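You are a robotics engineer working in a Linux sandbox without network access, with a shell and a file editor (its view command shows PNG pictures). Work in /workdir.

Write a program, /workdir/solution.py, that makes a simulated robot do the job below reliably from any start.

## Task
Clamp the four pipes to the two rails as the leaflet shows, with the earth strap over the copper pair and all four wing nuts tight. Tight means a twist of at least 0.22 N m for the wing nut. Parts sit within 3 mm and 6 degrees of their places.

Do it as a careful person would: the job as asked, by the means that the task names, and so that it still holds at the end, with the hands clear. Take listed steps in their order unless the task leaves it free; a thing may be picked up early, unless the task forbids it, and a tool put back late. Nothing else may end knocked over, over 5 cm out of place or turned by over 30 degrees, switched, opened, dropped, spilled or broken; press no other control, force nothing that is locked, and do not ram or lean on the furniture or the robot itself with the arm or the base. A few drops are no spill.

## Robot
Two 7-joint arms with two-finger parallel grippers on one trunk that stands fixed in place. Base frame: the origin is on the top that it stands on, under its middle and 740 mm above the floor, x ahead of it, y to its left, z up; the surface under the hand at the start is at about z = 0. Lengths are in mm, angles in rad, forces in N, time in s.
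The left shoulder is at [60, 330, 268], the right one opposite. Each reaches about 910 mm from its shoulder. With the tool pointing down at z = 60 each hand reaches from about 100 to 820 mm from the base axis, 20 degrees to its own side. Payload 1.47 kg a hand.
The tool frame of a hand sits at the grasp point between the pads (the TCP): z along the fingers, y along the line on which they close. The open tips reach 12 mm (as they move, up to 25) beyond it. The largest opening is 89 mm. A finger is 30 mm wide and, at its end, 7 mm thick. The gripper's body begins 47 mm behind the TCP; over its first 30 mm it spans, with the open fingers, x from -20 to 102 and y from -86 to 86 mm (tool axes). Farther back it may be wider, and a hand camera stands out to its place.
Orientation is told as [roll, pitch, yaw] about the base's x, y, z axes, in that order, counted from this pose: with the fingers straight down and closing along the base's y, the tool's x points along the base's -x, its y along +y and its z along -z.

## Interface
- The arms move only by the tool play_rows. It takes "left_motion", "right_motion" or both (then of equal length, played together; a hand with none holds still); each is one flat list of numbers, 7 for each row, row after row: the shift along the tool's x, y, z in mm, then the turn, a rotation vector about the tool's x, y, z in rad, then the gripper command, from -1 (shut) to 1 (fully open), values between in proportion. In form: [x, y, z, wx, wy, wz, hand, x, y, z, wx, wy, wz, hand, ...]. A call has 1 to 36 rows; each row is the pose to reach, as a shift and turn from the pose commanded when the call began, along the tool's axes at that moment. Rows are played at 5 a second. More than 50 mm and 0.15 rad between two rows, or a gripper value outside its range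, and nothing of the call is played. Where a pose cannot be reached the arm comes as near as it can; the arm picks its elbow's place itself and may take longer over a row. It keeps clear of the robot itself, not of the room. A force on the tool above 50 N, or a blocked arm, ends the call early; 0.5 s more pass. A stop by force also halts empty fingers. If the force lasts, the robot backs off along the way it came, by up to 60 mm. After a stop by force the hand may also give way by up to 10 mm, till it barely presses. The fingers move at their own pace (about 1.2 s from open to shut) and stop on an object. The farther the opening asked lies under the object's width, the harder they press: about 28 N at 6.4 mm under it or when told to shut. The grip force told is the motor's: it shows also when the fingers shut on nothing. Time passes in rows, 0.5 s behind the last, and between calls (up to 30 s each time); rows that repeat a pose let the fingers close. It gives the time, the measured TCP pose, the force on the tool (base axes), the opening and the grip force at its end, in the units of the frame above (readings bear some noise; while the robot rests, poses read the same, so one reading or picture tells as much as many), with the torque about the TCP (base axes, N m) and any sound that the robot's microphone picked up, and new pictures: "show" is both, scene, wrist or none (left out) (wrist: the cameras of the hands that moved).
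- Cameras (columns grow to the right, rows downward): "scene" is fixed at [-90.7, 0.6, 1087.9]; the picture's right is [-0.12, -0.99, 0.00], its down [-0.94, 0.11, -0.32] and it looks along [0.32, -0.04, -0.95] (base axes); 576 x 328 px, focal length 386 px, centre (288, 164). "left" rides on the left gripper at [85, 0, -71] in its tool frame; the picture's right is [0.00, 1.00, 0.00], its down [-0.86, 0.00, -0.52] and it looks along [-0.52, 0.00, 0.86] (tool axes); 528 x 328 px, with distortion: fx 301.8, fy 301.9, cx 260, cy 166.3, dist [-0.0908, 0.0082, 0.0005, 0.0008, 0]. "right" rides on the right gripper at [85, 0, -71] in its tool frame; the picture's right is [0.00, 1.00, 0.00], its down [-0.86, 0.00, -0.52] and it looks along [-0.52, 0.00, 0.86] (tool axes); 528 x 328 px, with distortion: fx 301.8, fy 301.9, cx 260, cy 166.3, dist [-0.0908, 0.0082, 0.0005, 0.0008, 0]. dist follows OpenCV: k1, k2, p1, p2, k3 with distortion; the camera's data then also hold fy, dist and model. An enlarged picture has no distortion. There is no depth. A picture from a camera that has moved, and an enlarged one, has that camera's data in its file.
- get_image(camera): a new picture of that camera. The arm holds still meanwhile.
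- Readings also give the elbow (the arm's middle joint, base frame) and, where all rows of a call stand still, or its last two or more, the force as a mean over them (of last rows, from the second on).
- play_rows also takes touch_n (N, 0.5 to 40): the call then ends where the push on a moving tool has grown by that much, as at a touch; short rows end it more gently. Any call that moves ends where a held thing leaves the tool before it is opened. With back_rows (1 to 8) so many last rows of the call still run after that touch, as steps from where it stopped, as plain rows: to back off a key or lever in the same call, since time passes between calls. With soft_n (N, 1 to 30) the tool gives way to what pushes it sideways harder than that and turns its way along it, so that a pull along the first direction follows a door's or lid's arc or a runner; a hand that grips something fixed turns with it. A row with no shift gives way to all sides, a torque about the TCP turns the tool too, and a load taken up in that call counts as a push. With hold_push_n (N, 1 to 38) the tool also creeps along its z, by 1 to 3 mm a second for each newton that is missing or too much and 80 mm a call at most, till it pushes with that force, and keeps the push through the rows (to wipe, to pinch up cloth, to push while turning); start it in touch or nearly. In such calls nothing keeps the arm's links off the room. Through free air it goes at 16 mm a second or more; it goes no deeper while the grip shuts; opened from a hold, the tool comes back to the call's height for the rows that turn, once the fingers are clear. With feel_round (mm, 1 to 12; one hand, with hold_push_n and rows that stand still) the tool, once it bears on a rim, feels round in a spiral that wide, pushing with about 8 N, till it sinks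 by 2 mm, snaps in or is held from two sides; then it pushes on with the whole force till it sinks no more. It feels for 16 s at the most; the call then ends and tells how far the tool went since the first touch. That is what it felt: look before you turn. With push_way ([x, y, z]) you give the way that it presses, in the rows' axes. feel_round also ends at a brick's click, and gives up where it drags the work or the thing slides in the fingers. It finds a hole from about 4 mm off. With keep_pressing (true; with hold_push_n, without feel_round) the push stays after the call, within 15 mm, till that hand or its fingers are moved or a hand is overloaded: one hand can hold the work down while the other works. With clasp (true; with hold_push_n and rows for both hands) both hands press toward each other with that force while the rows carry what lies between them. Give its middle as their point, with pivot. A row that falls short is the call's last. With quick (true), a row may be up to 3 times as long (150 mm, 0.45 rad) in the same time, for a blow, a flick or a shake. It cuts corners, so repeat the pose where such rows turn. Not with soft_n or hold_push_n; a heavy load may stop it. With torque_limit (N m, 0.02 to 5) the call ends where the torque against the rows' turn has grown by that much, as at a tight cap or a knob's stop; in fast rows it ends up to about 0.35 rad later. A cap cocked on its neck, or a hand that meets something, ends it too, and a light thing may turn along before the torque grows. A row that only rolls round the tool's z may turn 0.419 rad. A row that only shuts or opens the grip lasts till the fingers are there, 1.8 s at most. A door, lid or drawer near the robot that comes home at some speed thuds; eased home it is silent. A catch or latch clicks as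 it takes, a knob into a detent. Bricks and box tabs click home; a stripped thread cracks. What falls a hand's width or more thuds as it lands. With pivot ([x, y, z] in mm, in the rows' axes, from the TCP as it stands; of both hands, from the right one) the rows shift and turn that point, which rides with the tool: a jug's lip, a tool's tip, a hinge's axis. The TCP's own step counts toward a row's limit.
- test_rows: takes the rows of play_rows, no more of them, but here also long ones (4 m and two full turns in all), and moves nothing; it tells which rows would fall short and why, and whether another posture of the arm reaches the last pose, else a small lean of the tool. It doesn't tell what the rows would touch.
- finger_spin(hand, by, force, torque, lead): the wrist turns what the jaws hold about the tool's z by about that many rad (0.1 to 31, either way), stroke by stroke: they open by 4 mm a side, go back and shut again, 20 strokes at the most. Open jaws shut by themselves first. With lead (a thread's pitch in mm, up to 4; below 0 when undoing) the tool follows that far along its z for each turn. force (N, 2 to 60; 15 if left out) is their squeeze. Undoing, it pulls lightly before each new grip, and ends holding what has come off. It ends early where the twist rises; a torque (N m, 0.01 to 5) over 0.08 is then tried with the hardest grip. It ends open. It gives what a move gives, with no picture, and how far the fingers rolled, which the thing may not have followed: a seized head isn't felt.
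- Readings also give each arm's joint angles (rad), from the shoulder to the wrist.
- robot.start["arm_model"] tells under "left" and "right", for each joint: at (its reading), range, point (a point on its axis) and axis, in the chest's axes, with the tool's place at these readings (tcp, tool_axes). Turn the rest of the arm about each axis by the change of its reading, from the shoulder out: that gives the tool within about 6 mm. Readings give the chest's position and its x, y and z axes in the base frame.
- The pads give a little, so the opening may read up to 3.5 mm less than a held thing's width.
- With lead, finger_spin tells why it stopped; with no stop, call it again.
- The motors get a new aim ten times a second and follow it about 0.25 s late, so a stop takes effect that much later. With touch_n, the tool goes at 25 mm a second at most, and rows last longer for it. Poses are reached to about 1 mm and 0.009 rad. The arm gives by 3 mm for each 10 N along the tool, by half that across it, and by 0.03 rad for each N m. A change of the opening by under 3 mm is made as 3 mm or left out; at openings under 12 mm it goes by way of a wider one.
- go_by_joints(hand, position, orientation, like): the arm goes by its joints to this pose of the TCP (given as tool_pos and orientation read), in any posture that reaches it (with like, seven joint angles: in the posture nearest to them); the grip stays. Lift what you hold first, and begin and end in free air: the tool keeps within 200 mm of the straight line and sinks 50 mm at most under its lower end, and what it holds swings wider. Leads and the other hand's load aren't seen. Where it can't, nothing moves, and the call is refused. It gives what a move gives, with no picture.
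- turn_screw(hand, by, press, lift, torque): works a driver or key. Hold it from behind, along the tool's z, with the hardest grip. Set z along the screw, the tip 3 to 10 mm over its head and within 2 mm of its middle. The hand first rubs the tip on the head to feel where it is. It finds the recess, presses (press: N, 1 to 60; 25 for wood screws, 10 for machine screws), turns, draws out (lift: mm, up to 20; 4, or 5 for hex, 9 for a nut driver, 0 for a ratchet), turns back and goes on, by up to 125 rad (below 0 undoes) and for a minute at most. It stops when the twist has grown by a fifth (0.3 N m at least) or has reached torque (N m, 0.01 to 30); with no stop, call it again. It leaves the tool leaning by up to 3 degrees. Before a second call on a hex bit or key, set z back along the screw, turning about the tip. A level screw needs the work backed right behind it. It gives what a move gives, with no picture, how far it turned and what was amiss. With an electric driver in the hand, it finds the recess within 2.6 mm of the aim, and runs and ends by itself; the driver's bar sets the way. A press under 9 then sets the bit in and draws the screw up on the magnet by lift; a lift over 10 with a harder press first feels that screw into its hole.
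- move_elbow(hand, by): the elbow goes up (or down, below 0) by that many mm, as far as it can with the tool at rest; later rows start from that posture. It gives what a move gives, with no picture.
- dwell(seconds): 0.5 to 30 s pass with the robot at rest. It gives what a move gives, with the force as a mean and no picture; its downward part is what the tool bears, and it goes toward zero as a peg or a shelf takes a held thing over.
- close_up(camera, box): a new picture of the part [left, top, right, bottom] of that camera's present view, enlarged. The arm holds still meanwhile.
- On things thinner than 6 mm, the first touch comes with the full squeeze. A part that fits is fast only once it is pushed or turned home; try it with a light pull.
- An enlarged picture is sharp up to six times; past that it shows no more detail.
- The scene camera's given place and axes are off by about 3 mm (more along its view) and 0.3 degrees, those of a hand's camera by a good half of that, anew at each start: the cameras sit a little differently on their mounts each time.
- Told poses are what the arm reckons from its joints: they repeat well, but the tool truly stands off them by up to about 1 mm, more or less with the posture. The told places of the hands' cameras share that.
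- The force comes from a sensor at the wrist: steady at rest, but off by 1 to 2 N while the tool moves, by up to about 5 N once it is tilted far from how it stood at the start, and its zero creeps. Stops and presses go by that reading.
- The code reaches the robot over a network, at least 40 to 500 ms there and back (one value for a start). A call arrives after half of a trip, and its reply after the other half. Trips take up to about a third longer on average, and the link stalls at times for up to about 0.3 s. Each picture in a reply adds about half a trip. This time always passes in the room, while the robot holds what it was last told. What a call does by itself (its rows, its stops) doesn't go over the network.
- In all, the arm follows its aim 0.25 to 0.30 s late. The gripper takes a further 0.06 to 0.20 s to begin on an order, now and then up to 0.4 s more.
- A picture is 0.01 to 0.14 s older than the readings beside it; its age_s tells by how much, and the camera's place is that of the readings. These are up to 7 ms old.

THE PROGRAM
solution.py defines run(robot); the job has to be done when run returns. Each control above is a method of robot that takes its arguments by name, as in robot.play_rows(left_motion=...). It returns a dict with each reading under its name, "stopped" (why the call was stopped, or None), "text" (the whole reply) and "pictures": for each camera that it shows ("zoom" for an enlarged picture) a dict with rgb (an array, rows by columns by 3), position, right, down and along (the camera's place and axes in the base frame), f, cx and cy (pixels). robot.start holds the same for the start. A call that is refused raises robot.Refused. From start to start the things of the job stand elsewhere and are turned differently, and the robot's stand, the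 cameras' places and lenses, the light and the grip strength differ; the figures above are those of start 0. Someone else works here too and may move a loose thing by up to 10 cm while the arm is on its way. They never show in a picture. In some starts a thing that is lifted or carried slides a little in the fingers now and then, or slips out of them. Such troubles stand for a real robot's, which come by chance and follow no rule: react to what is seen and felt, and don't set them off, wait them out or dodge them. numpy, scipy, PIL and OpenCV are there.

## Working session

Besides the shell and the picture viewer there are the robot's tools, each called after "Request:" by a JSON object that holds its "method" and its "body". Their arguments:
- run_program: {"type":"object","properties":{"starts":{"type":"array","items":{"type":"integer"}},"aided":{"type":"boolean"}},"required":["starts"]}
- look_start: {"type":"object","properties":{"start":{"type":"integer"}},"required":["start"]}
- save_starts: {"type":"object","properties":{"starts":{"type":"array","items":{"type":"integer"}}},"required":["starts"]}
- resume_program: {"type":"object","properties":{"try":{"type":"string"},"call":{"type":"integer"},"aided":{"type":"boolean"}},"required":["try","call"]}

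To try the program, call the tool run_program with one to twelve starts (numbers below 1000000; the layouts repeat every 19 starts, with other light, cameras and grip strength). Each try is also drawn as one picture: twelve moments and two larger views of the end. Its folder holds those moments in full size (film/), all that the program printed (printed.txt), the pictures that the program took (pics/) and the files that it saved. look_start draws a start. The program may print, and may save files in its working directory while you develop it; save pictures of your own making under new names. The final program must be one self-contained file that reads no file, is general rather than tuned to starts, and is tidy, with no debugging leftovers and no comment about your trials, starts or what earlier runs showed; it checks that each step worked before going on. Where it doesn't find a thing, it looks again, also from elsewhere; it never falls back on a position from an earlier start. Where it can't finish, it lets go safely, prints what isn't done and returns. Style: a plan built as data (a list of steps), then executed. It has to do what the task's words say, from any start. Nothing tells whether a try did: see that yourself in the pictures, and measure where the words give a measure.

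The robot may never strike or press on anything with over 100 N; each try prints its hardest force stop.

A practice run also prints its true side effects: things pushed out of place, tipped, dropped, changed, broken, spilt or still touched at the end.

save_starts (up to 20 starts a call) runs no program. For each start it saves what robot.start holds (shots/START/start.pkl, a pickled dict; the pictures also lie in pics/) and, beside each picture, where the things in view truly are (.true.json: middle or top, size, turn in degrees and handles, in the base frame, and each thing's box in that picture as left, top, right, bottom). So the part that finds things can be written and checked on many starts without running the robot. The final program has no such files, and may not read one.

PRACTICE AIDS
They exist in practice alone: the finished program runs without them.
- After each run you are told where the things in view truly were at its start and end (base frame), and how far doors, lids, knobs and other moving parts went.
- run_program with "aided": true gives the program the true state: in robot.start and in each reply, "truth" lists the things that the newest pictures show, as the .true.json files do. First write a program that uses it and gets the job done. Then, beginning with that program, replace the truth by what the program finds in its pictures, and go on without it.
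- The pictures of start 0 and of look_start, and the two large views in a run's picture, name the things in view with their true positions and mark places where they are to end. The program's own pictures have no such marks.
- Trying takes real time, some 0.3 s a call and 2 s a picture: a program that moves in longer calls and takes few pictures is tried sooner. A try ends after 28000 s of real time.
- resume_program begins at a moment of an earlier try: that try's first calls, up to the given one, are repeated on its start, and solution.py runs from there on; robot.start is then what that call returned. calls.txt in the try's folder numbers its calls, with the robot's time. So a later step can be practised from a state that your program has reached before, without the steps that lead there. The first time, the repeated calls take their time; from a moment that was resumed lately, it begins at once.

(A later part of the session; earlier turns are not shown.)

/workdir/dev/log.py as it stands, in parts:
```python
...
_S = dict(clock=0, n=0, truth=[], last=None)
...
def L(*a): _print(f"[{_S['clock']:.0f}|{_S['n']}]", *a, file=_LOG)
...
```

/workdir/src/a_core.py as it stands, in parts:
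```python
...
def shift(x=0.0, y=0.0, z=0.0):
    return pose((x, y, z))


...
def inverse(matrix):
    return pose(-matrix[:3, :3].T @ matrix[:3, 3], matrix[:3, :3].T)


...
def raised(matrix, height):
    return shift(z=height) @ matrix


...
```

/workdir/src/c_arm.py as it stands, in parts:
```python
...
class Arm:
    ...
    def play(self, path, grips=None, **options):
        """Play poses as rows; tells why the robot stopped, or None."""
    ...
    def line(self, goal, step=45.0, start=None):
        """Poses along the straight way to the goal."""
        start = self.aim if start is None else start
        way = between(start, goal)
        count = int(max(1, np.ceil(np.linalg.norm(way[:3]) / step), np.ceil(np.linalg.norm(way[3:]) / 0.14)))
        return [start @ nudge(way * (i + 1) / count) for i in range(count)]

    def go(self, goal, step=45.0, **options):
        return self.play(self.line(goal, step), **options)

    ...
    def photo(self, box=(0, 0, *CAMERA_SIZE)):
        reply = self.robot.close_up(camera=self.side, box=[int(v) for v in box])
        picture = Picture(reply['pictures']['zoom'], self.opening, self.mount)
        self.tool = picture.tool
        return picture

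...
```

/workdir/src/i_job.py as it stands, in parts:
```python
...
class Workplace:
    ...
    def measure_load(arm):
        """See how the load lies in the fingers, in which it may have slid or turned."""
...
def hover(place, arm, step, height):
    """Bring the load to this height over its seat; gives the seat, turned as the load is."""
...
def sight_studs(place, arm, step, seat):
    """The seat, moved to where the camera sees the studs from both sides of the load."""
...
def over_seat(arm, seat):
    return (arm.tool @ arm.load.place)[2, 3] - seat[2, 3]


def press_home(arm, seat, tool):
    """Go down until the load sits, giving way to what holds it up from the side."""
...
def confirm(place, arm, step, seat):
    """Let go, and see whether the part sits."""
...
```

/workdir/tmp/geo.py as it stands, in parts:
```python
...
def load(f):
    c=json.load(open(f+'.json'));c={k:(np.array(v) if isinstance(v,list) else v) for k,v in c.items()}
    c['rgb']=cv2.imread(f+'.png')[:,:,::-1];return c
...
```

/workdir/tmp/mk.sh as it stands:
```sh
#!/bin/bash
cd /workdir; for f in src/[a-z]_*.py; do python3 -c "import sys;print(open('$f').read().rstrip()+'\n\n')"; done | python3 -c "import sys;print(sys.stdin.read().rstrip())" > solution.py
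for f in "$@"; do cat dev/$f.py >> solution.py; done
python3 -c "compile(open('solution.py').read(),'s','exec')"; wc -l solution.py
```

```bash
cd /workdir && cat runs/027_start2/printed.txt | cut -c1-330; grep -v "lineup\|play " runs/027_start2/log.txt | cut -c1-260 | head -40; ls runs/027_start10 | head -50
```

```text
PROBE small saddle on the near rail left b-90 x -2.1:X-4(1) -1.3:X-5(0) -1.2:ok(1) -1.0:ok(1) -0.8:ok(0) -0.1:ok(0) 0.5:ok(0) 0.4:ok(0) 0.6:ok(-0) 0.8:ok(0) 0.7:X-5(0) 1.5:X-5(-1) 2.6:X-4(0)
PROBE small saddle on the near rail left b-90 y -1.7:X-4(0) -2.5:X-4(0) -0.4:X-5(1) -2.2:X-4(-0) -0.4:ok(-0) -0.2:ok(-0) -0.1:ok(-0) 1.0:ok(-0) 1.3:ok(-0) 1.5:ok(-1) 1.8:X-5(-1) 1.7:X-5(-1) 2.0:X-5(-2)
PROBE small saddle on the far rail left b-90 x -2.2:X-4(0) -1.2:ok(3) -1.1:ok(1) -0.8:ok(0) -0.3:ok(0) 0.0:ok(0) -0.5:ok(0) 0.3:ok(0) 0.7:ok(0) 0.9:X-5(-1) 1.5:X-4(-0) 1.3:X-5(-1) 3.0:X-4(0)
PROBE small saddle on the far rail left b-90 y -2.6:X-4(-0) -1.6:X-4(-0) -1.7:X-4(-0) -0.5:X-5(2) -1.0:X-4(0) -0.6:X-5(0) -0.0:ok(0) 0.8:ok(0) 0.9:ok(-0) 1.1:ok(0) 1.2:ok(-0) 1.7:ok(-3) 2.5:X-4(-1)
PROBE large saddle on the near rail right b91 x -2.0:X-5(0) -3.0:X-5(0) -1.5:X-5(1) -0.7:ok(1) -0.7:ok(1) -0.6:ok(0) 0.2:ok(1) -0.2:ok(0) 1.0:ok(0) 1.3:ok(0) 1.1:X-6(0) 2.4:X-5(1) 1.4:ok(-2)
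PROBE large saddle on the near rail right b90 y -2.5:X-5(1) -1.7:ok(1) -1.6:ok(1) -0.5:ok(1) -0.4:ok(1) -0.4:ok(1) -0.1:X-6(0) 0.2:ok(1) 0.3:ok(1) 1.9:X-5(0) 1.3:X-5(1) 1.7:X-5(1) 2.2:X-5(0)
end 474.9 382
[54|44] cal right [ 0.3 -0.5 -1.2  0.1  0.   0. ] [340.2 189.9   0. ] b0 l180
[73|54] cal left [ 0.1  0.   0.1 -0.   0.  -0. ] [340.7 190.7  -0.1] b0 l180
[73|54] survey large saddle [ 310. -304.] 0.96; large saddle [441. -58.] 0.88; small saddle [153.   6.] 0.93; small saddle [ 220. -185.] 0.90
[77|57] inspect small saddle [ 219.1 -183.2   10.8] moved [-0.5  2.2 -0.2] q1.00 up1.00 true [ 0.1 -0.2 -0.2] y-22.0 t0
[77|58] PICK small saddle left w 30.0 [ 219.1 -183.2   32.5] b-22 l0 cost 1.8 direct
[84|64]   load [ 0.3  0.  -0.3  0.  -0.4  0.1] borne 0.96 w30.0 true [-0.3 -0.  -0.2] y-22.0 t0
[90|71]   stud [-0.2 -0.2  0. ] 0.72
[91|74]   stud [-0.1  0.1  0. ] 0.80
[91|75]   load [ 0.1 -0.  -0.1  0.1 -0.  -0. ] borne 0.92 w30.0 true [ 0.3  1.2 -0.9] y-90.0 t1
[142|114] PRINT PROBE small saddle on the near rail left b-90 x -2.1:X-4(1) -1.3:X-5(0) -1.2:ok(1) -1.0:ok(1) -0.8:ok(0) -0.1:ok(0) 0.5:ok(0) 0.4:ok(0) 0.6:ok(-0) 0.8:ok(0) 0.7:X-5(0) 1.5:X-5(-1) 2.6:X-4(0)
[193|153] PRINT PROBE small saddle on the near rail left b-90 y -1.7:X-4(0) -2.5:X-4(0) -0.4:X-5(1) -2.2:X-4(-0) -0.4:ok(-0) -0.2:ok(-0) -0.1:ok(-0) 1.0:ok(-0) 1.3:ok(-0) 1.5:ok(-1) 1.8:X-5(-1) 1.7:X-5(-1) 2.0:X-5(-2)
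[199|155]   seated -0.3 [ 0.2 -0.1  0.6]
[202|160]   confirm [ 0.3 -0.1 -0.4  0.  -0.3  0.4] 0.98 true [ 0.4  0.7 -0. ] y-90.0 t0
[202|160] PRINT done: small saddle on the near rail
[207|165] inspect small saddle [153.3   9.3  10.9] moved [ 0.4  2.9 -0.1] q1.00 up1.00 true [ 0.3  0.3 -0.1] y77.0 t0
[207|166] PICK small saddle left w 30.0 [153.3   9.3  32.6] b-103 l0 cost 1.5 direct
[216|172]   load [ 0.3 -0.  -0.6  0.  -0.1  0.1] borne 0.92 w30.0 true [-0.2  0.9 -0.5] y78.0 t0
[221|180]   stud [-0.6 -0.4  0. ] 0.72
[222|183]   stud [-0.1  0.1  0. ] 0.83
[222|184]   load [ 0.   0.  -0.1 -0.  -0.  -0. ] borne 0.97 w30.0 true [-0.1  1.5 -0.2] y90.0 t1
[272|223] PRINT PROBE small saddle on the far rail left b-90 x -2.2:X-4(0) -1.2:ok(3) -1.1:ok(1) -0.8:ok(0) -0.3:ok(0) 0.0:ok(0) -0.5:ok(0) 0.3:ok(0) 0.7:ok(0) 0.9:X-5(-1) 1.5:X-4(-0) 1.3:X-5(-1) 3.0:X-4(0)
[322|262] PRINT PROBE small saddle on the far rail left b-90 y -2.6:X-4(-0) -1.6:X-4(-0) -1.7:X-4(-0) -0.5:X-5(2) -1.0:X-4(0) -0.6:X-5(0) -0.0:ok(0) 0.8:ok(0) 0.9:ok(-0) 1.1:ok(0) 1.2:ok(-0) 1.7:ok(-3) 2.5:X-4(-1)
[327|264]   seated -0.5 [ 0.3 -0.4  0.9]
[330|269]   confirm [ 0.7  0.5 -0.5 -0.  -0.3  0. ] 0.98 true [ 1.2 -0.2 -0.1] y90.0 t0
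[330|269] PRINT done: small saddle on the far rail
[343|276] inspect large saddle [ 309.5 -302.1   13. ] moved [ 0.   1.6 -0.5] q0.89 up1.00 true [ 0.5 -0.1 -1. ] y-31.0 t0
[343|277] PICK large saddle right w 30.0 [ 309.5 -302.1   35.4] b-31 l0 cost 1.5 direct
[350|283]   load [ 1.2 -0.2 -0.1 -0.  -0.7 -0.1] borne 1.00 w30.0 true [-1.1  0.3 -1.6] y-31.0 t0
[355|290]   stud [-1.  -0.1  0. ] 0.74
[356|293]   stud [-0.8 -0.6  0. ] 0.83
[356|294]   load [ 0.2 -0.  -0.2 -0.  -0.1 -0. ] borne 0.99 w30.0 true [-0.8 -1.6 -1.4] y90.0 t0
[407|333] PRINT PROBE large saddle on the near rail right b91 x -2.0:X-5(0) -3.0:X-5(0) -1.5:X-5(1) -0.7:ok(1) -0.7:ok(1) -0.6:ok(0) 0.2:ok(1) -0.2:ok(0) 1.0:ok(0) 1.3:ok(0) 1.1:X-6(0) 2.4:X-5(1) 1.4:ok(-2)
[459|372] PRINT PROBE large saddle on the near rail right b90 y -2.5:X-5(1) -1.7:ok(1) -1.6:ok(1) -0.5:ok(1) -0.4:ok(1) -0.4:ok(1) -0.1:X-6(0) 0.2:ok(1) 0.3:ok(1) 1.9:X-5(0) 1.3:X-5(1) 1.7:X-5(1) 2.2:X-5(0)
[465|374]   seated -0.5 [0.4 0.9 0. ]
[468|379]   confirm [ 0.7  0.7 -1.3  0.1 -0.3  0.2] 0.97 true [-0.7 -0.5 -0.4] y90.0 t0
[468|379] PRINT done: large saddle on the near rail
[475|382] END cpu 10.269761814
calls.txt
film
film.png
log.txt
pics
pics.pkl
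printed.txt
solution.py
v0058_insp.jpg
v0065_load.jpg
v0079_stud.jpg
v0082_stud.jpg
v0083_load.jpg
v0182_insp.jpg
v0189_load.jpg
v0196_stud.jpg
v0199_stud.jpg
v0200_load.jpg
v0299_insp.jpg
v0306_load.jpg
v0313_stud.jpg
v0316_stud.jpg
v0317_load.jpg
v0402_conf.jpg
v0407_insp.jpg
v0414_load.jpg
v0422_stud.jpg
v0425_stud.jpg
v0426_load.jpg
v0511_conf.jpg
v0518_insp.jpg
v0525_load.jpg
v0532_stud.jpg
v0535_stud.jpg
v0536_load.jpg
v0621_conf.jpg
```

```bash
cd /workdir && cat > dev/probe.py <<'EOF'

def slip_on(place, arm, step):
    seat = sight_studs(place, arm, step, hover(place, arm, step, step.entry + 40))
    place.measure_load(arm)
    for g in [(2.2,0),(0,-2.5),(-2,2)]:
        tool = shift(*g) @ seat @ inverse(arm.load.place)
        arm.play(arm.line(raised(tool, step.entry+18)) + [raised(tool, step.entry + h) for h in (11, 6, 4, 4)])
        errs=[]
        for i in range(4):
            e1=(tool@arm.load.place)[:2,3]-(arm.tool@arm.load.place)[:2,3]
            arm.photo((200,100,288,155))
            e=(tool@arm.load.place)[:2,3]-(arm.tool@arm.load.place)[:2,3]
            errs.append(f"{e1}{e}")
            if np.linalg.norm(e)<0.25: break
            arm.play([shift(*e)@arm.aim]*2)
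        L('SETTLE',' '.join(errs))
        arm.go(raised(arm.aim,-16), 4, touch_n=4)
        h=over_seat(arm, seat)-step.entry
        if h>-9:
            t0=_S['clock']
            arm.play([arm.aim]*3, hold_push_n=6, feel_round=4, push_way=list(map(float,-arm.aim[2,:3])))
            L('FEEL',step.name,g,f"h{h:.1f} -> over {over_seat(arm,seat):.1f}",(arm.tool@arm.load.place)[:2,3]-seat[:2,3],arm.force,f"t{_S['clock']-t0:.1f}", [l for l in _S['last']['text'].split('\n') if l and not l.startswith(('left_', 'right_', 'clock', 'chest'))])
            place.measure_load(arm)
        if g==(-2,2): break
        arm.go(raised(arm.aim, step.entry + 18-over_seat(arm,seat)),10)
    tool=raised(arm.aim,-over_seat(arm,seat))
    press_home(arm, seat, tool)
    return confirm(place, arm, step, seat)
_mp=make_plan
def make_plan():
    p=_mp(); return [p[i] for i in (0,1,4,5,8,9,12)]
EOF
tmp/mk.sh log probe
```

```text
1970 solution.py
```

Request:
{"method": "run_program", "body": {"starts": [2], "aided": true}}

```text
start 2: the program ran to its end; ended at 504 s after 453 calls; force stops 0; side effects: none; picture: runs/028_start2/film.png
truly, at the start (base frame, mm): small clamp saddle middle [153.0, 9.0, 11.0], turned 77.0 degrees; small clamp top middle [540.0, -45.0, 11.0], turned -38.0 degrees; hot copper pipe middle [340.0, 403.0, 17.0], turned -90.0 degrees; small clamp saddle middle [219.0, -183.0, 11.0], turned -22.0 degrees; small clamp top middle [286.0, -32.0, 11.0], turned 51.0 degrees; cold copper pipe middle [340.0, 453.0, 17.0], turned -90.0 degrees; large clamp saddle middle [441.0, -56.0, 14.0], turned 108.0 degrees; large clamp top middle [610.0, -132.0, 13.0], turned -8.0 degrees; waste pipe middle [340.0, 508.0, 22.0], turned -90.0 degrees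; large clamp saddle middle [309.0, -302.0, 14.0], turned -31.0 degrees; large clamp top middle [426.0, -242.0, 13.0], turned 120.0 degrees; waste pipe middle [340.0, 569.0, 22.0], turned -90.0 degrees; earth strap middle [141.0, 485.0, 10.0], turned -66.0 degrees; wing nut middle [170.0, 112.0, 7.0], turned 152.0 degrees; wing nut middle [109.0, 167.0, 7.0], turned 28.0 degrees; wing nut middle [191.0, 257.0, 7.0], turned -173.0 degrees
truly, at the end (base frame, mm): small clamp saddle middle [405.0, 252.0, 32.0], turned 90.0 degrees; small clamp top middle [406.0, 252.0, 54.0], turned -90.0 degrees; hot copper pipe middle [341.0, 273.0, 43.0], turned -90.0 degrees; small clamp saddle middle [275.0, 252.0, 32.0], turned -90.0 degrees; small clamp top middle [275.0, 252.0, 54.0], turned 90.0 degrees; cold copper pipe middle [341.0, 231.0, 43.0], turned -90.0 degrees; large clamp saddle middle [441.0, -56.0, 14.0], turned 108.0 degrees; large clamp top middle [610.0, -132.0, 13.0], turned -8.0 degrees; waste pipe middle [340.0, 508.0, 22.0], turned -90.0 degrees; large clamp saddle middle [309.0, -302.0, 14.0], turned -31.0 degrees; large clamp top middle [426.0, -242.0, 13.0], turned 120.0 degrees; waste pipe middle [340.0, 569.0, 22.0], turned -90.0 degrees; earth strap middle [339.0, 253.0, 74.0], turned -180.0 degrees; wing nut middle [170.0, 112.0, 7.0], turned 152.0 degrees; wing nut middle [191.0, 257.0, 7.0], turned -173.0 degrees; wing nut middle [212.0, 16.0, 7.0], turned -67.0 degrees
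hot pipe in the left grooves: the hot pipe doesn't sit right
small top on the near rail: the left hand doesn't get to the seat
small top on the near rail: the left hand doesn't get to the seat
end 504.2 453
```

```bash
cd /workdir && grep -E "SETTLE|FEEL|PRINT|confirm|seated|test|NO WAY" runs/028_start2/log.txt | cut -c1-330; grep -A1 FEEL runs/028_start2/log.txt | grep load | cut -c1-100
```

```text
[88|76] SETTLE [-0.1  0.5][0.2 0.1]
[98|78] FEEL small saddle on the near rail (2.2, 0) h-4.2 -> over -0.8 [-0.5  0.3] [-0.3  0.1  0.8] t8.7 ["left joints allow a turn about the tool's z of: [2.618, -3.316]", 'the left tool went since the first touch: [-3.1, 0.6, -55.7]', 'stopped in row 3 (left hand): it sank and bears again, or is held from two sides; the comman
[102|82] SETTLE [-0.3 -0. ][ 0.  -0.2]
[112|84] FEEL small saddle on the near rail (0, -2.5) h-4.2 -> over -0.8 [-0.7  1.1] [ 0.1 -0.2  0.9] t8.6 ["left joints allow a turn about the tool's z of: [2.618, -3.316]", 'the left tool went since the first touch: [-1.6, 3.3, -55.7]', 'stopped in row 3 (left hand): it sank and bears again, or is held from two sides; the comm
[120|95] SETTLE [ 0.2 -0.1][ 0.3 -0.1] [-1.   0.2][-0.6  0.1] [-0.  -0.2][ 0.3 -0.2] [ 0.1 -0.2][ 0.3 -0.2]
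[126|97]   seated -0.5 [0.6 0.2 0.6]
[129|102]   confirm [ 1.2  0.8 -0.8 -0.1 -0.4  0.1] 0.99 true [ 1.3 -0.2  0.1] y-90.0 t0
[129|102] PRINT done: small saddle on the near rail
[153|134] SETTLE [0.2 0.2][0.4 0.1] [0.1 0.1][0.4 0.1] [-1.2 -0.8][-1.1 -0.5] [0.3 0.3][0.2 0.1]
[161|136] FEEL small saddle on the far rail (2.2, 0) h-4.8 -> over -0.9 [ 0.3 -0. ] [-0.2  0.1  0.8] t6.8 ["left joints allow a turn about the tool's z of: [1.571, -4.363]", 'the left tool went since the first touch: [-1.4, -0.4, -55.3]', 'stopped in row 3 (left hand): it sank and bears again, or is held from two sides; the comm
[169|147] SETTLE [-0.5 -0.4][-0.4 -0.3] [-0.5 -0.4][-0.4 -0.3] [0.7 0.6][0.8 0.8] [-0.6 -0.1][-0.3 -0.1]
[179|149] FEEL small saddle on the far rail (0, -2.5) h-4.2 -> over -0.5 [-0.3  0.9] [ 0.  -0.1  1. ] t8.6 ["left joints allow a turn about the tool's z of: [1.571, -4.363]", 'the left tool went since the first touch: [-0.4, 2.7, -55.7]', 'stopped in row 3 (left hand): it sank and bears again, or is held from two sides; the comm
[187|160] SETTLE [-0.2 -0.3][-0.1 -0.5] [-0.4 -0.3][-0.2 -0.5] [0.  0.6][0.2 0.6] [0.  0.6][0.1 0.6]
[205|162] FEEL small saddle on the far rail (-2, 2) h-5.9 -> over -1.0 [-0.2  1.3] [ 0.2 -0.1  1.5] t16.3 ["left joints allow a turn about the tool's z of: [1.571, -4.363]", 'the left tool went since the first touch: [1.4, -0.9, -2.3]', 'stopped in row 3 (left hand): it sank and bears again, or is held from two sides; the comman
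[205|163]   seated -0.3 [ 0.2 -0.1  1.5]
[208|168]   confirm [ 1.2 -0.1 -0.6  0.3 -0.5 -0.8] 0.99 true [ 0.2 -0.3  0. ] y89.0 t0
[208|168] PRINT done: small saddle on the far rail
[225|184]   seated -3.1 [ 0.1 -0.2 -1.1]
[229|189] PRINT hot pipe in the left grooves: the hot pipe doesn't sit right
[244|205]   seated -0.0 [ 0.1 -0.1 -0.8]
[248|210]   confirm [-0.9 -0.1 -0.3  0.1 -0.3  0.2] 0.97 true [-0.3 -0.1  0.8] y-90.0 t90
[248|210] PRINT done: hot pipe in the left grooves
[266|228]   seated -0.5 [ 0.1 -0.1  0.9]
[270|233]   confirm [-0.7 -0.1 -0.6  0.1 -0.6 -0.1] 0.92 true [ 0.8 -0.1  0.8] y-90.0 t90
[270|233] PRINT done: cold pipe in the right grooves
[282|243] PRINT small top on the near rail: the left hand doesn't get to the seat
[299|259] PRINT small top on the near rail: the left hand doesn't get to the seat
[326|294] SETTLE [ 0.4 -0.5][ 0.7 -0.4] [-0.5 -0.2][-0.4 -0. ] [-0.5 -0.2][-0.4 -0. ] [1.  0.4][0.9 0.3]
[334|296] FEEL small top on the near rail (2.2, 0) h0.9 -> over -0.8 [ 0.6 -0.5] [0.  0.1 0.3] t7.2 ["left joints allow a turn about the tool's z of: [2.618, -3.84]", 'the left tool went since the first touch: [-2.7, 0.0, -37.5]', 'stopped in row 3 (left hand): it sank and bears again, or is held from two sides; the commanded po
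[341|306] SETTLE [0.1 0.3][ 0.5 -0.2] [-0.7  0.4][-0.6  0.3] [0.1 0.3][0.3 0. ] [0.1 0.3][0.2 0. ]
[356|308] FEEL small top on the near rail (0, -2.5) h0.1 -> over -0.6 [ 0.  -2.2] [-0.1  1.   0.9] t14.0 ["left joints allow a turn about the tool's z of: [2.618, -3.84]", 'the left tool went since the first touch: [-0.6, 0.2, -0.2]', 'stopped in row 3 (left hand): it sank and bears again, or is held from two sides; the commande
[364|319] SETTLE [ 0.1 -0.3][ 0.  -0.4] [0.3 0.6][0.6 0.5] [-1.1 -0. ][-1.1 -0.2] [ 0.7 -0.2][ 0.8 -0.2]
[372|321] FEEL small top on the near rail (-2, 2) h1.2 -> over -0.8 [-0.5 -0.9] [-0.3  0.4  0.4] t6.7 ["left joints allow a turn about the tool's z of: [2.618, -3.665]", 'the left tool went since the first touch: [0.8, -2.3, -37.7]', 'stopped in row 3 (left hand): it sank and bears again, or is held from two sides; the commanded
[372|322]   seated -0.4 [-0.3  0.4  0.4]
[375|327]   confirm [-0.8  0.5 -0.2 -0.1  1.   0.2] 0.84 true [0.3 0.8 1. ] y90.0 t0
[375|327] PRINT done: small top on the near rail
[399|356] SETTLE [-0.5  0.3][-0.5  0.1] [-0.7  0.3][-0.5  0.1] [ 0.2 -0. ][ 0.5 -0.1] [ 0.1 -0. ][ 0.5 -0.1]
[407|358] FEEL small top on the far rail (2.2, 0) h0.2 -> over -1.4 [0.8 0.4] [-0.2  0.1  0.9] t7.0 ["left joints allow a turn about the tool's z of: [1.745, -4.363]", 'the left tool went since the first touch: [-3.0, 0.6, -37.6]', 'stopped in row 3 (left hand): it sank and bears again, or is held from two sides; the commanded p
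[413|366] SETTLE [-0.2  0.3][-0.   0.3] [-0.6 -0.7][-0.2 -0.8] [-0.2  0.5][-0.1  0.1]
[420|368] FEEL small top on the far rail (0, -2.5) h0.9 -> over -0.4 [ 0.6 -1. ] [0.  0.  0.4] t5.9 ["left joints allow a turn about the tool's z of: [1.745, -4.363]", 'the left tool went since the first touch: [0.5, 2.1, -37.6]', 'stopped in row 3 (left hand): it sank and bears again, or is held from two sides; the commanded po
[428|379] SETTLE [-0.4 -0.2][ 0.1 -0.4] [-0.4 -0.2][ 0.1 -0.4] [0.6 0.7][0.6 0.8] [-1.1  0.1][-0.9 -0.1]
[436|381] FEEL small top on the far rail (-2, 2) h1.2 -> over -0.4 [ 0.5 -0.5] [-0.2 -0.4  0.7] t6.9 ["left joints allow a turn about the tool's z of: [1.745, -4.363]", 'the left tool went since the first touch: [1.9, -2.4, -37.6]', 'stopped in row 3 (left hand): it sank and bears again, or is held from two sides; the commanded 
[436|382]   seated 0.1 [-0.2 -0.4  0.7]
[439|387]   confirm [-0.7 -0.6  0.2 -0.1  1.2  0.3] 0.87 true [0.1 0.5 0.9] y-90.0 t0
[439|387] PRINT done: small top on the far rail
[439|388]    test left hand would fall short: row 1 (row 1: joint 2, 4, 7 at its end (1 is at the shoulder); short by 145.0 mm and 1.047 rad; another posture of the arm reaches the last pose)
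[465|419] SETTLE [-0.  -0.8][ 0.2 -1.1] [-0.5  0.4][-0.4  0.3] [-0.5  0.3][-0.4  0.3] [0.4 0. ][ 1.  -0.1]
[472|421] FEEL earth strap over the copper pair (2.2, 0) h0.8 -> over -2.0 [0.2 0.4] [ 0.  -0.2  0.5] t5.8 ["left joints allow a turn about the tool's z of: [3.142, -2.793]", 'the left tool went since the first touch: [-3.3, 0.8, -16.7]', 'stopped in row 3 (left hand): it sank and bears again, or is held from two sides; the comm
[480|432] SETTLE [0.3 0.2][0.7 0. ] [0.1 0.2][0.7 0. ] [-0.8  0.8][-0.5  0.5] [-1.3 -0.4][-0.7 -0.8]
[487|434] FEEL earth strap over the copper pair (0, -2.5) h-0.1 -> over -2.2 [ 0.1 -0.7] [0.4 0.1 0.4] t6.3 ["left joints allow a turn about the tool's z of: [3.142, -2.793]", 'the left tool went since the first touch: [-0.1, 2.2, -16.6]', 'stopped in row 3 (left hand): it sank and bears again, or is held from two sides; the com
[495|445] SETTLE [-0.  -0.4][ 0.3 -0.6] [-0.5  1. ][-0.4  0.8] [-0.  -0.2][ 0.3 -0.5] [-0.  -0.3][ 0.4 -0.6]
[497|447]   seated -1.6 [ 1.7 -1.4  2.6]
[501|452]   confirm [-0.5  1.  -1.8 -0.2  0.4 -0.1] 0.77 true [ 0.5 -0.5  1.5] y-180.0 t0
[501|452] PRINT done: earth strap over the copper pair
[98|79]   load [ 0.1  0.  -0.1 -0.  -0.1  0. ] borne 0.86 w30.0 true [-0.5  1.4 -0.3] y-90.0 t0
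[112|85]   load [ 0.  -0.  -0.  -0.  -0.1  0. ] borne 0.89 w30.0 true [ 0.5  0.6 -0.2] y-90.0 t0
[161|137]   load [ 0.1  0.  -0.1  0.  -0.1  0.1] borne 0.88 w30.0 true [ 0.2  1.7 -0.3] y90.0 t0
[179|150]   load [ 0.   0.  -0.1 -0.   0.   0. ] borne 0.89 w30.0 true [-0.2  1.6 -0.5] y90.0 t0
[205|163]   load [-0.   0.   0.1 -0.   0.3  0.1] borne 0.85 w30.0 true [-0.   1.  -0.3] y89.0 t1
[334|297]   load [-0.6  0.   0.2  0.  -0.6 -0. ] borne 0.81 w30.0 true [-0.4 -0.2  0.7] y90.0 t0
[356|309]   load [ 0.  -0.   0.  -0.  -0.2  0. ] borne 0.92 w30.0 true [-0.2 -0.1  0.7] y90.0 t0
[372|322]   load [-0. -0.  0.  0.  0. -0.] borne 0.94 w30.0 true [-0.1 -0.   0.6] y90.0 t0
[407|359]   load [-0.9  0.   0.7  0.   0.5  0.1] borne 0.90 w30.0 true [-0.3  0.3  0.6] y-90.0 t0
[420|369]   load [-0.1 -0.   0.1  0.   0.1  0. ] borne 0.86 w30.0 true [ 0.1 -0.4  0.6] y-90.0 t0
[436|382]   load [-0.1  0.   0.1  0.   0.1  0. ] borne 0.84 w30.0 true [0.5 0.2 1. ] y-90.0 t0
[472|422]   load [-0.4 -0.  -0.2 -0.   0.8  0. ] borne 0.68 w22.1 true [-1.2 -0.  -0.4] y-180.0 t0
[487|435]   load [-0.1 -0.   0.1 -0.   1.  -0. ] borne 0.67 w22.1 true [-0.6  0.1 -0.3] y-179.0 t0
```

```bash
cd /workdir && awk -F'[|\\]]' '$2>=169 && $2<=206 || $2>=233 && $2<=285' runs/028_start2/log.txt | cut -c1-220
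```

```text
[211|171] inspect hot pipe [341.  403.9  17.1] moved [ 0.9 -0.8 -0.1] q0.94 up1.00 true [1.  0.9 0.1] y-90.0 t90
[211|172] PICK hot pipe left w 22 [341.  403.9  37.3] b0 l0 cost 2.0 direct
[216|175]     play l {'touch_n': 4} [340.2 404.1  37.3] F [ 0.2 -0.1  0.1] Tz 0.0 w 30.4 q7 -0.244 
[219|178]   load [ 0.3  0.  -4.  -0.  -0.2  0.1] borne 1.00 w21.6 true [ 0.9  0.  -3.5] y-90.0 t90
[221|182]   load [-3.7  0.   0.   0.   0.1  0. ] borne 1.00 w21.6 true [ 4.4  0.7 -3.4] y-90.0 t89
[223|183]   lineup [-0.2 -0.2  0.2  0.2 -0.1  0.1] over 38.2
[225|184]     play l {'touch_n': 4} [335.8 274.   64.8] F [ 0.1 -0.2 -1.1] Tz -0.01 w 21.6 q7 0.209 
[225|184]   seated -3.1 [ 0.1 -0.2 -1.1]
[229|189] PRINT hot pipe in the left grooves: the hot pipe doesn't sit right
[230|192] inspect hot pipe [336.1 274.2  40.3] moved [-1.   0.1 -0. ] q0.76 up1.00 true [ 1.1  0.2 -2.7] y-90.0 t90
[230|193] PICK hot pipe left w 22 [316.1 274.2  63.6] b-0 l0 cost 4.2 direct
[236|196]     play l {'touch_n': 4} [316.4 274.2  63.9] F [ 0.3 -0.3  0.1] Tz -0.01 w 31.6 q7 0.201 
[238|199]   load [ 0.5  0.1  0.   0.  -0.3  0.1] borne 0.89 w21.6 true [-0.5  0.3 -2.3] y-90.0 t90
[240|203]   load [ 0.3  0.  -0.   0.   0.1  0. ] borne 0.87 w21.6 true [-0.2  0.5 -2.9] y-90.0 t88
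[241|204]   lineup [-0.1  0.5  0.1 -0.1  0.3  0.1] over 38.0
[244|205]     play l {'touch_n': 4} [320.4 273.4  66.4] F [ 0.1 -0.1 -0.8] Tz 0.01 w 21.6 q7 0.223 ['stopped in row 11 (left hand): the force on the tool changed by as much as was asked; the ']
[244|205]   seated -0.0 [ 0.1 -0.1 -0.8]
[270|233]   confirm [-0.7 -0.1 -0.6  0.1 -0.6 -0.1] 0.92 true [ 0.8 -0.1  0.8] y-90.0 t90
[270|233] PRINT done: cold pipe in the right grooves
[274|236] inspect small top [286.3 -31.5  10.7] moved [-1.4  0.2  0.2] q0.91 up1.00 true [ 0.3  0.5 -0.3] y51.0 t0
[274|237] PICK small top left w 30.0 [286.3 -31.5  36.4] b-129 l0 cost 2.6 direct
[280|240]     play l {'touch_n': 4} [286.5 -31.5  36.2] F [ 0.4 -0.4  0. ] Tz 0.01 w 45.6 q7 -1.171 
[282|243]   load [-0.3  0.1  0.1 -0.   1.1  0. ] borne 0.87 w30.0 true [-0.3  0.6  0.8] y51.0 t0
[282|243] PRINT small top on the near rail: the left hand doesn't get to the seat
[288|247]     play l {'touch_n': 3} [280.1 -70.3  37.2] F [ 0.3 -0.4  0.8] Tz 0.01 w 30.0 q7 -0.981 ['stopped in row 14 (left hand): the force on the tool changed by as much as was asked; the ']
[290|249] SET DOWN [280.2 -70.   10.5]
[292|252] inspect small top [279.9 -70.   10.7] moved [-0.3 -0.   0.2] q0.89 up1.00 true [ 0.9 -0.  -0.3] y60.0 t0
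[292|253] PICK small top left w 30.0 [279.9 -70.   36.4] b-120 l0 cost 2.5 direct
[296|256]     play l {'touch_n': 4} [280.1 -69.9  36.2] F [ 0.4 -0.3  0.1] Tz 0.0 w 45.6 q7 -1.033 
[299|259]   load [-0.3  0.1  0.4 -0.   0.8 -0. ] borne 0.89 w30.0 true [-0.2  0.6  1.3] y60.0 t0
[299|259] PRINT small top on the near rail: the left hand doesn't get to the seat
[304|263]     play l {'touch_n': 3} [280.4 -70.1  36.9] F [ 0.4 -0.2  0.7] Tz 0.01 w 30.0 q7 -0.998 ['stopped in row 14 (left hand): the force on the tool changed by as much as was asked; the ']
[306|265] SET DOWN [280.4 -70.   10.5]
[308|268] inspect small top [280.1 -70.2  10.7] moved [-0.3 -0.2  0.2] q0.89 up1.00 true [ 0.1 -0.2 -0.3] y60.0 t0
[308|269] PICK small top left w 30.0 [280.1 -70.2  36.4] b-120 l0 cost 2.6 direct
[312|272]     play l {'touch_n': 4} [280.2 -69.8  36.1] F [ 0.5  0.  -0.1] Tz 0.01 w 45.6 q7 -1.033 
[315|275]   load [-0.5  0.   0.1 -0.   0.8  0.1] borne 0.78 w30.0 true [ 0.5 -0.1  0.9] y60.0 t0
[318|281]   stud [-0.6 -0.2  0. ] 0.74
[319|284]   stud [-0.2  0.2  0. ] 0.82
[319|285]   load [-0.1  0.   0.  -0.   0.1 -0. ] borne 0.89 w30.0 true [-0.5  0.7  0.8] y90.0 t1
```

```bash
cd /workdir && sed -n '1,3p;66,75p' runs/028_start2/calls.txt | cut -c1-160; tail -2 runs/028_start2/calls.txt | cut -c1-160; cat tmp/sub.py; ls dev; cat dev/e8.py dev/e9.py dev/e10.py | cut -c1-200
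```

```text
1 1.1 s play_rows
2 2.1 s play_rows
3 5.8 s go_by_joints
66 83.7 s go_by_joints
67 83.7 s test_rows
68 83.8 s test_rows
69 84.8 s play_rows
70 84.8 s close_up
71 84.9 s test_rows
72 86.1 s play_rows
73 86.1 s close_up
74 86.2 s close_up
75 88.1 s play_rows
452 500.8 s close_up
453 504.2 s go_by_joints
def sub(f,a,b,n=1):
    f='/workdir/'+f;s=open(f).read(); assert a in s,(f,a); open(f,'w').write(s.replace(a,b) if n==0 else s.replace(a,b,n))
def between_(f,a,b,new):
    f='/workdir/'+f;s=open(f).read();i=s.index(a);j=s.index(b,i+1) if b else len(s);open(f,'w').write(s[:i]+new+s[j:])
base0.py
d1.py
d2.py
e1.py
e10.py
e2.py
e3.py
e4.py
e5.py
e6.py
e7.py
e8.py
e9.py
log.py
probe.py
def nuts(d):
    t=d['truth'];t=t if isinstance(t,list) else t['things']
    return [(k['centre'],k['yaw'],k['tilt']) for k in t if k['name']=='wing nut']
def run(robot):
    L=H(robot,'left');R=H(robot,'right')
    T=np.array([139,730,0.]);Rm=down(274)
    J(L,T+[0,0,120],Rm)
    L.go(T+[0,0,36],Rm,g=25,hold=3)
    L.zoom(L.mp+L.mR@[0,0,25],70)
    L.go(g=0,hold=2)
    L.go(T+[0,0,170])
    L.zoom(L.mp+L.mR@[0,0,25],70)
    S=np.array([275,152,0.]);Rm=down(220)
    J(L,S+[0,0,170],Rm);print(L.q)
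    L.go(S+[0,0,120],Rm,hold=2)
    L.zoom(L.mp+L.mR@[0,0,30],70)
    L.go(S+[0,0,100],Rm,touch_n=3,step=1)
    d=L.zoom(L.mp+L.mR@[0,0,30],70)
    for i in range(3):
        L.go(L.p,Rz(-np.pi/2)@L.R,rot=.2,hold_push_n=5);print(L.q)
        d=L.zoom(L.mp+L.mR@[0,0,30],70)
    L.go(L.p+[0,0,3],touch_n=3,step=.5)
    d=robot.get_image(camera='left');print(nuts(d))
def nuts(d):
    t=d['truth'];t=t if isinstance(t,list) else t['things']
    return [(k['centre'],k['yaw'],k['tilt']) for k in t if k['name']=='wing nut' and k['centre'][2]>50]
def run(robot):
    L=H(robot,'left');R=H(robot,'right')
    def play(rows,**kw):
        d=robot.play_rows(left_motion=[float(v) for r in rows for v in r],**kw);L.take(d);L.say();return d
    for i in range(30):
        rows=[[0,0,.625*k/10,0,0,np.pi*k/10,-1] for k in range(1,11)]
        d=play(rows+rows[-1:]*2,torque_limit=.2)
        if d['stopped']: print(d['stopped']);break
        robot.play_rows(left_motion=[float(v) for r in [[0,0,0,0,0,0,.15]]+[[0,0,0,0,0,-np.pi*k/8,.15] for k in range(1,9)]+[[0,0,0,0,0,-np.pi,.15],[0,0,0,0,0,-np.pi,-1]] for v in r])
        if i%5==0: print(nuts(robot.get_image(camera='left')))
    for i in range(8):
        play([[0,0,0,0,0,.03,-1]]*3)
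    print(nuts(robot.get_image(camera='left')))
    play([[0,0,0,0,0,0,.15]]*2)
    print(nuts(robot.get_image(camera='left')))
def run(robot):
    L=H(robot,'left');R=H(robot,'right')
    def view(h,y,yaw):
        Rm=down(yaw,31);p=h.aim([330,y,0],Rm,440)
        try: J(h,p,Rm)
        except robot.Refused as e: print('refused',h.side,y,yaw);return
        print(h.q)
        robot.get_image(camera=h.side)
        for b in ([0,0,288,179],[240,0,528,179],[0,149,288,328],[240,149,528,328]): robot.close_up(camera=h.side,box=b)
    for h,s in ((L,1),(R,-1)):
        if h.p[2]<330: h.go([h.p[0],h.p[1],340],say=False)
    J(L,[150,720,350],down(257))
    view(R,-800,90);view(R,-480,90);view(R,-160,-90)
    J(R,[150,-720,350],down(103))
    view(L,160,90);view(L,480,-90)
```

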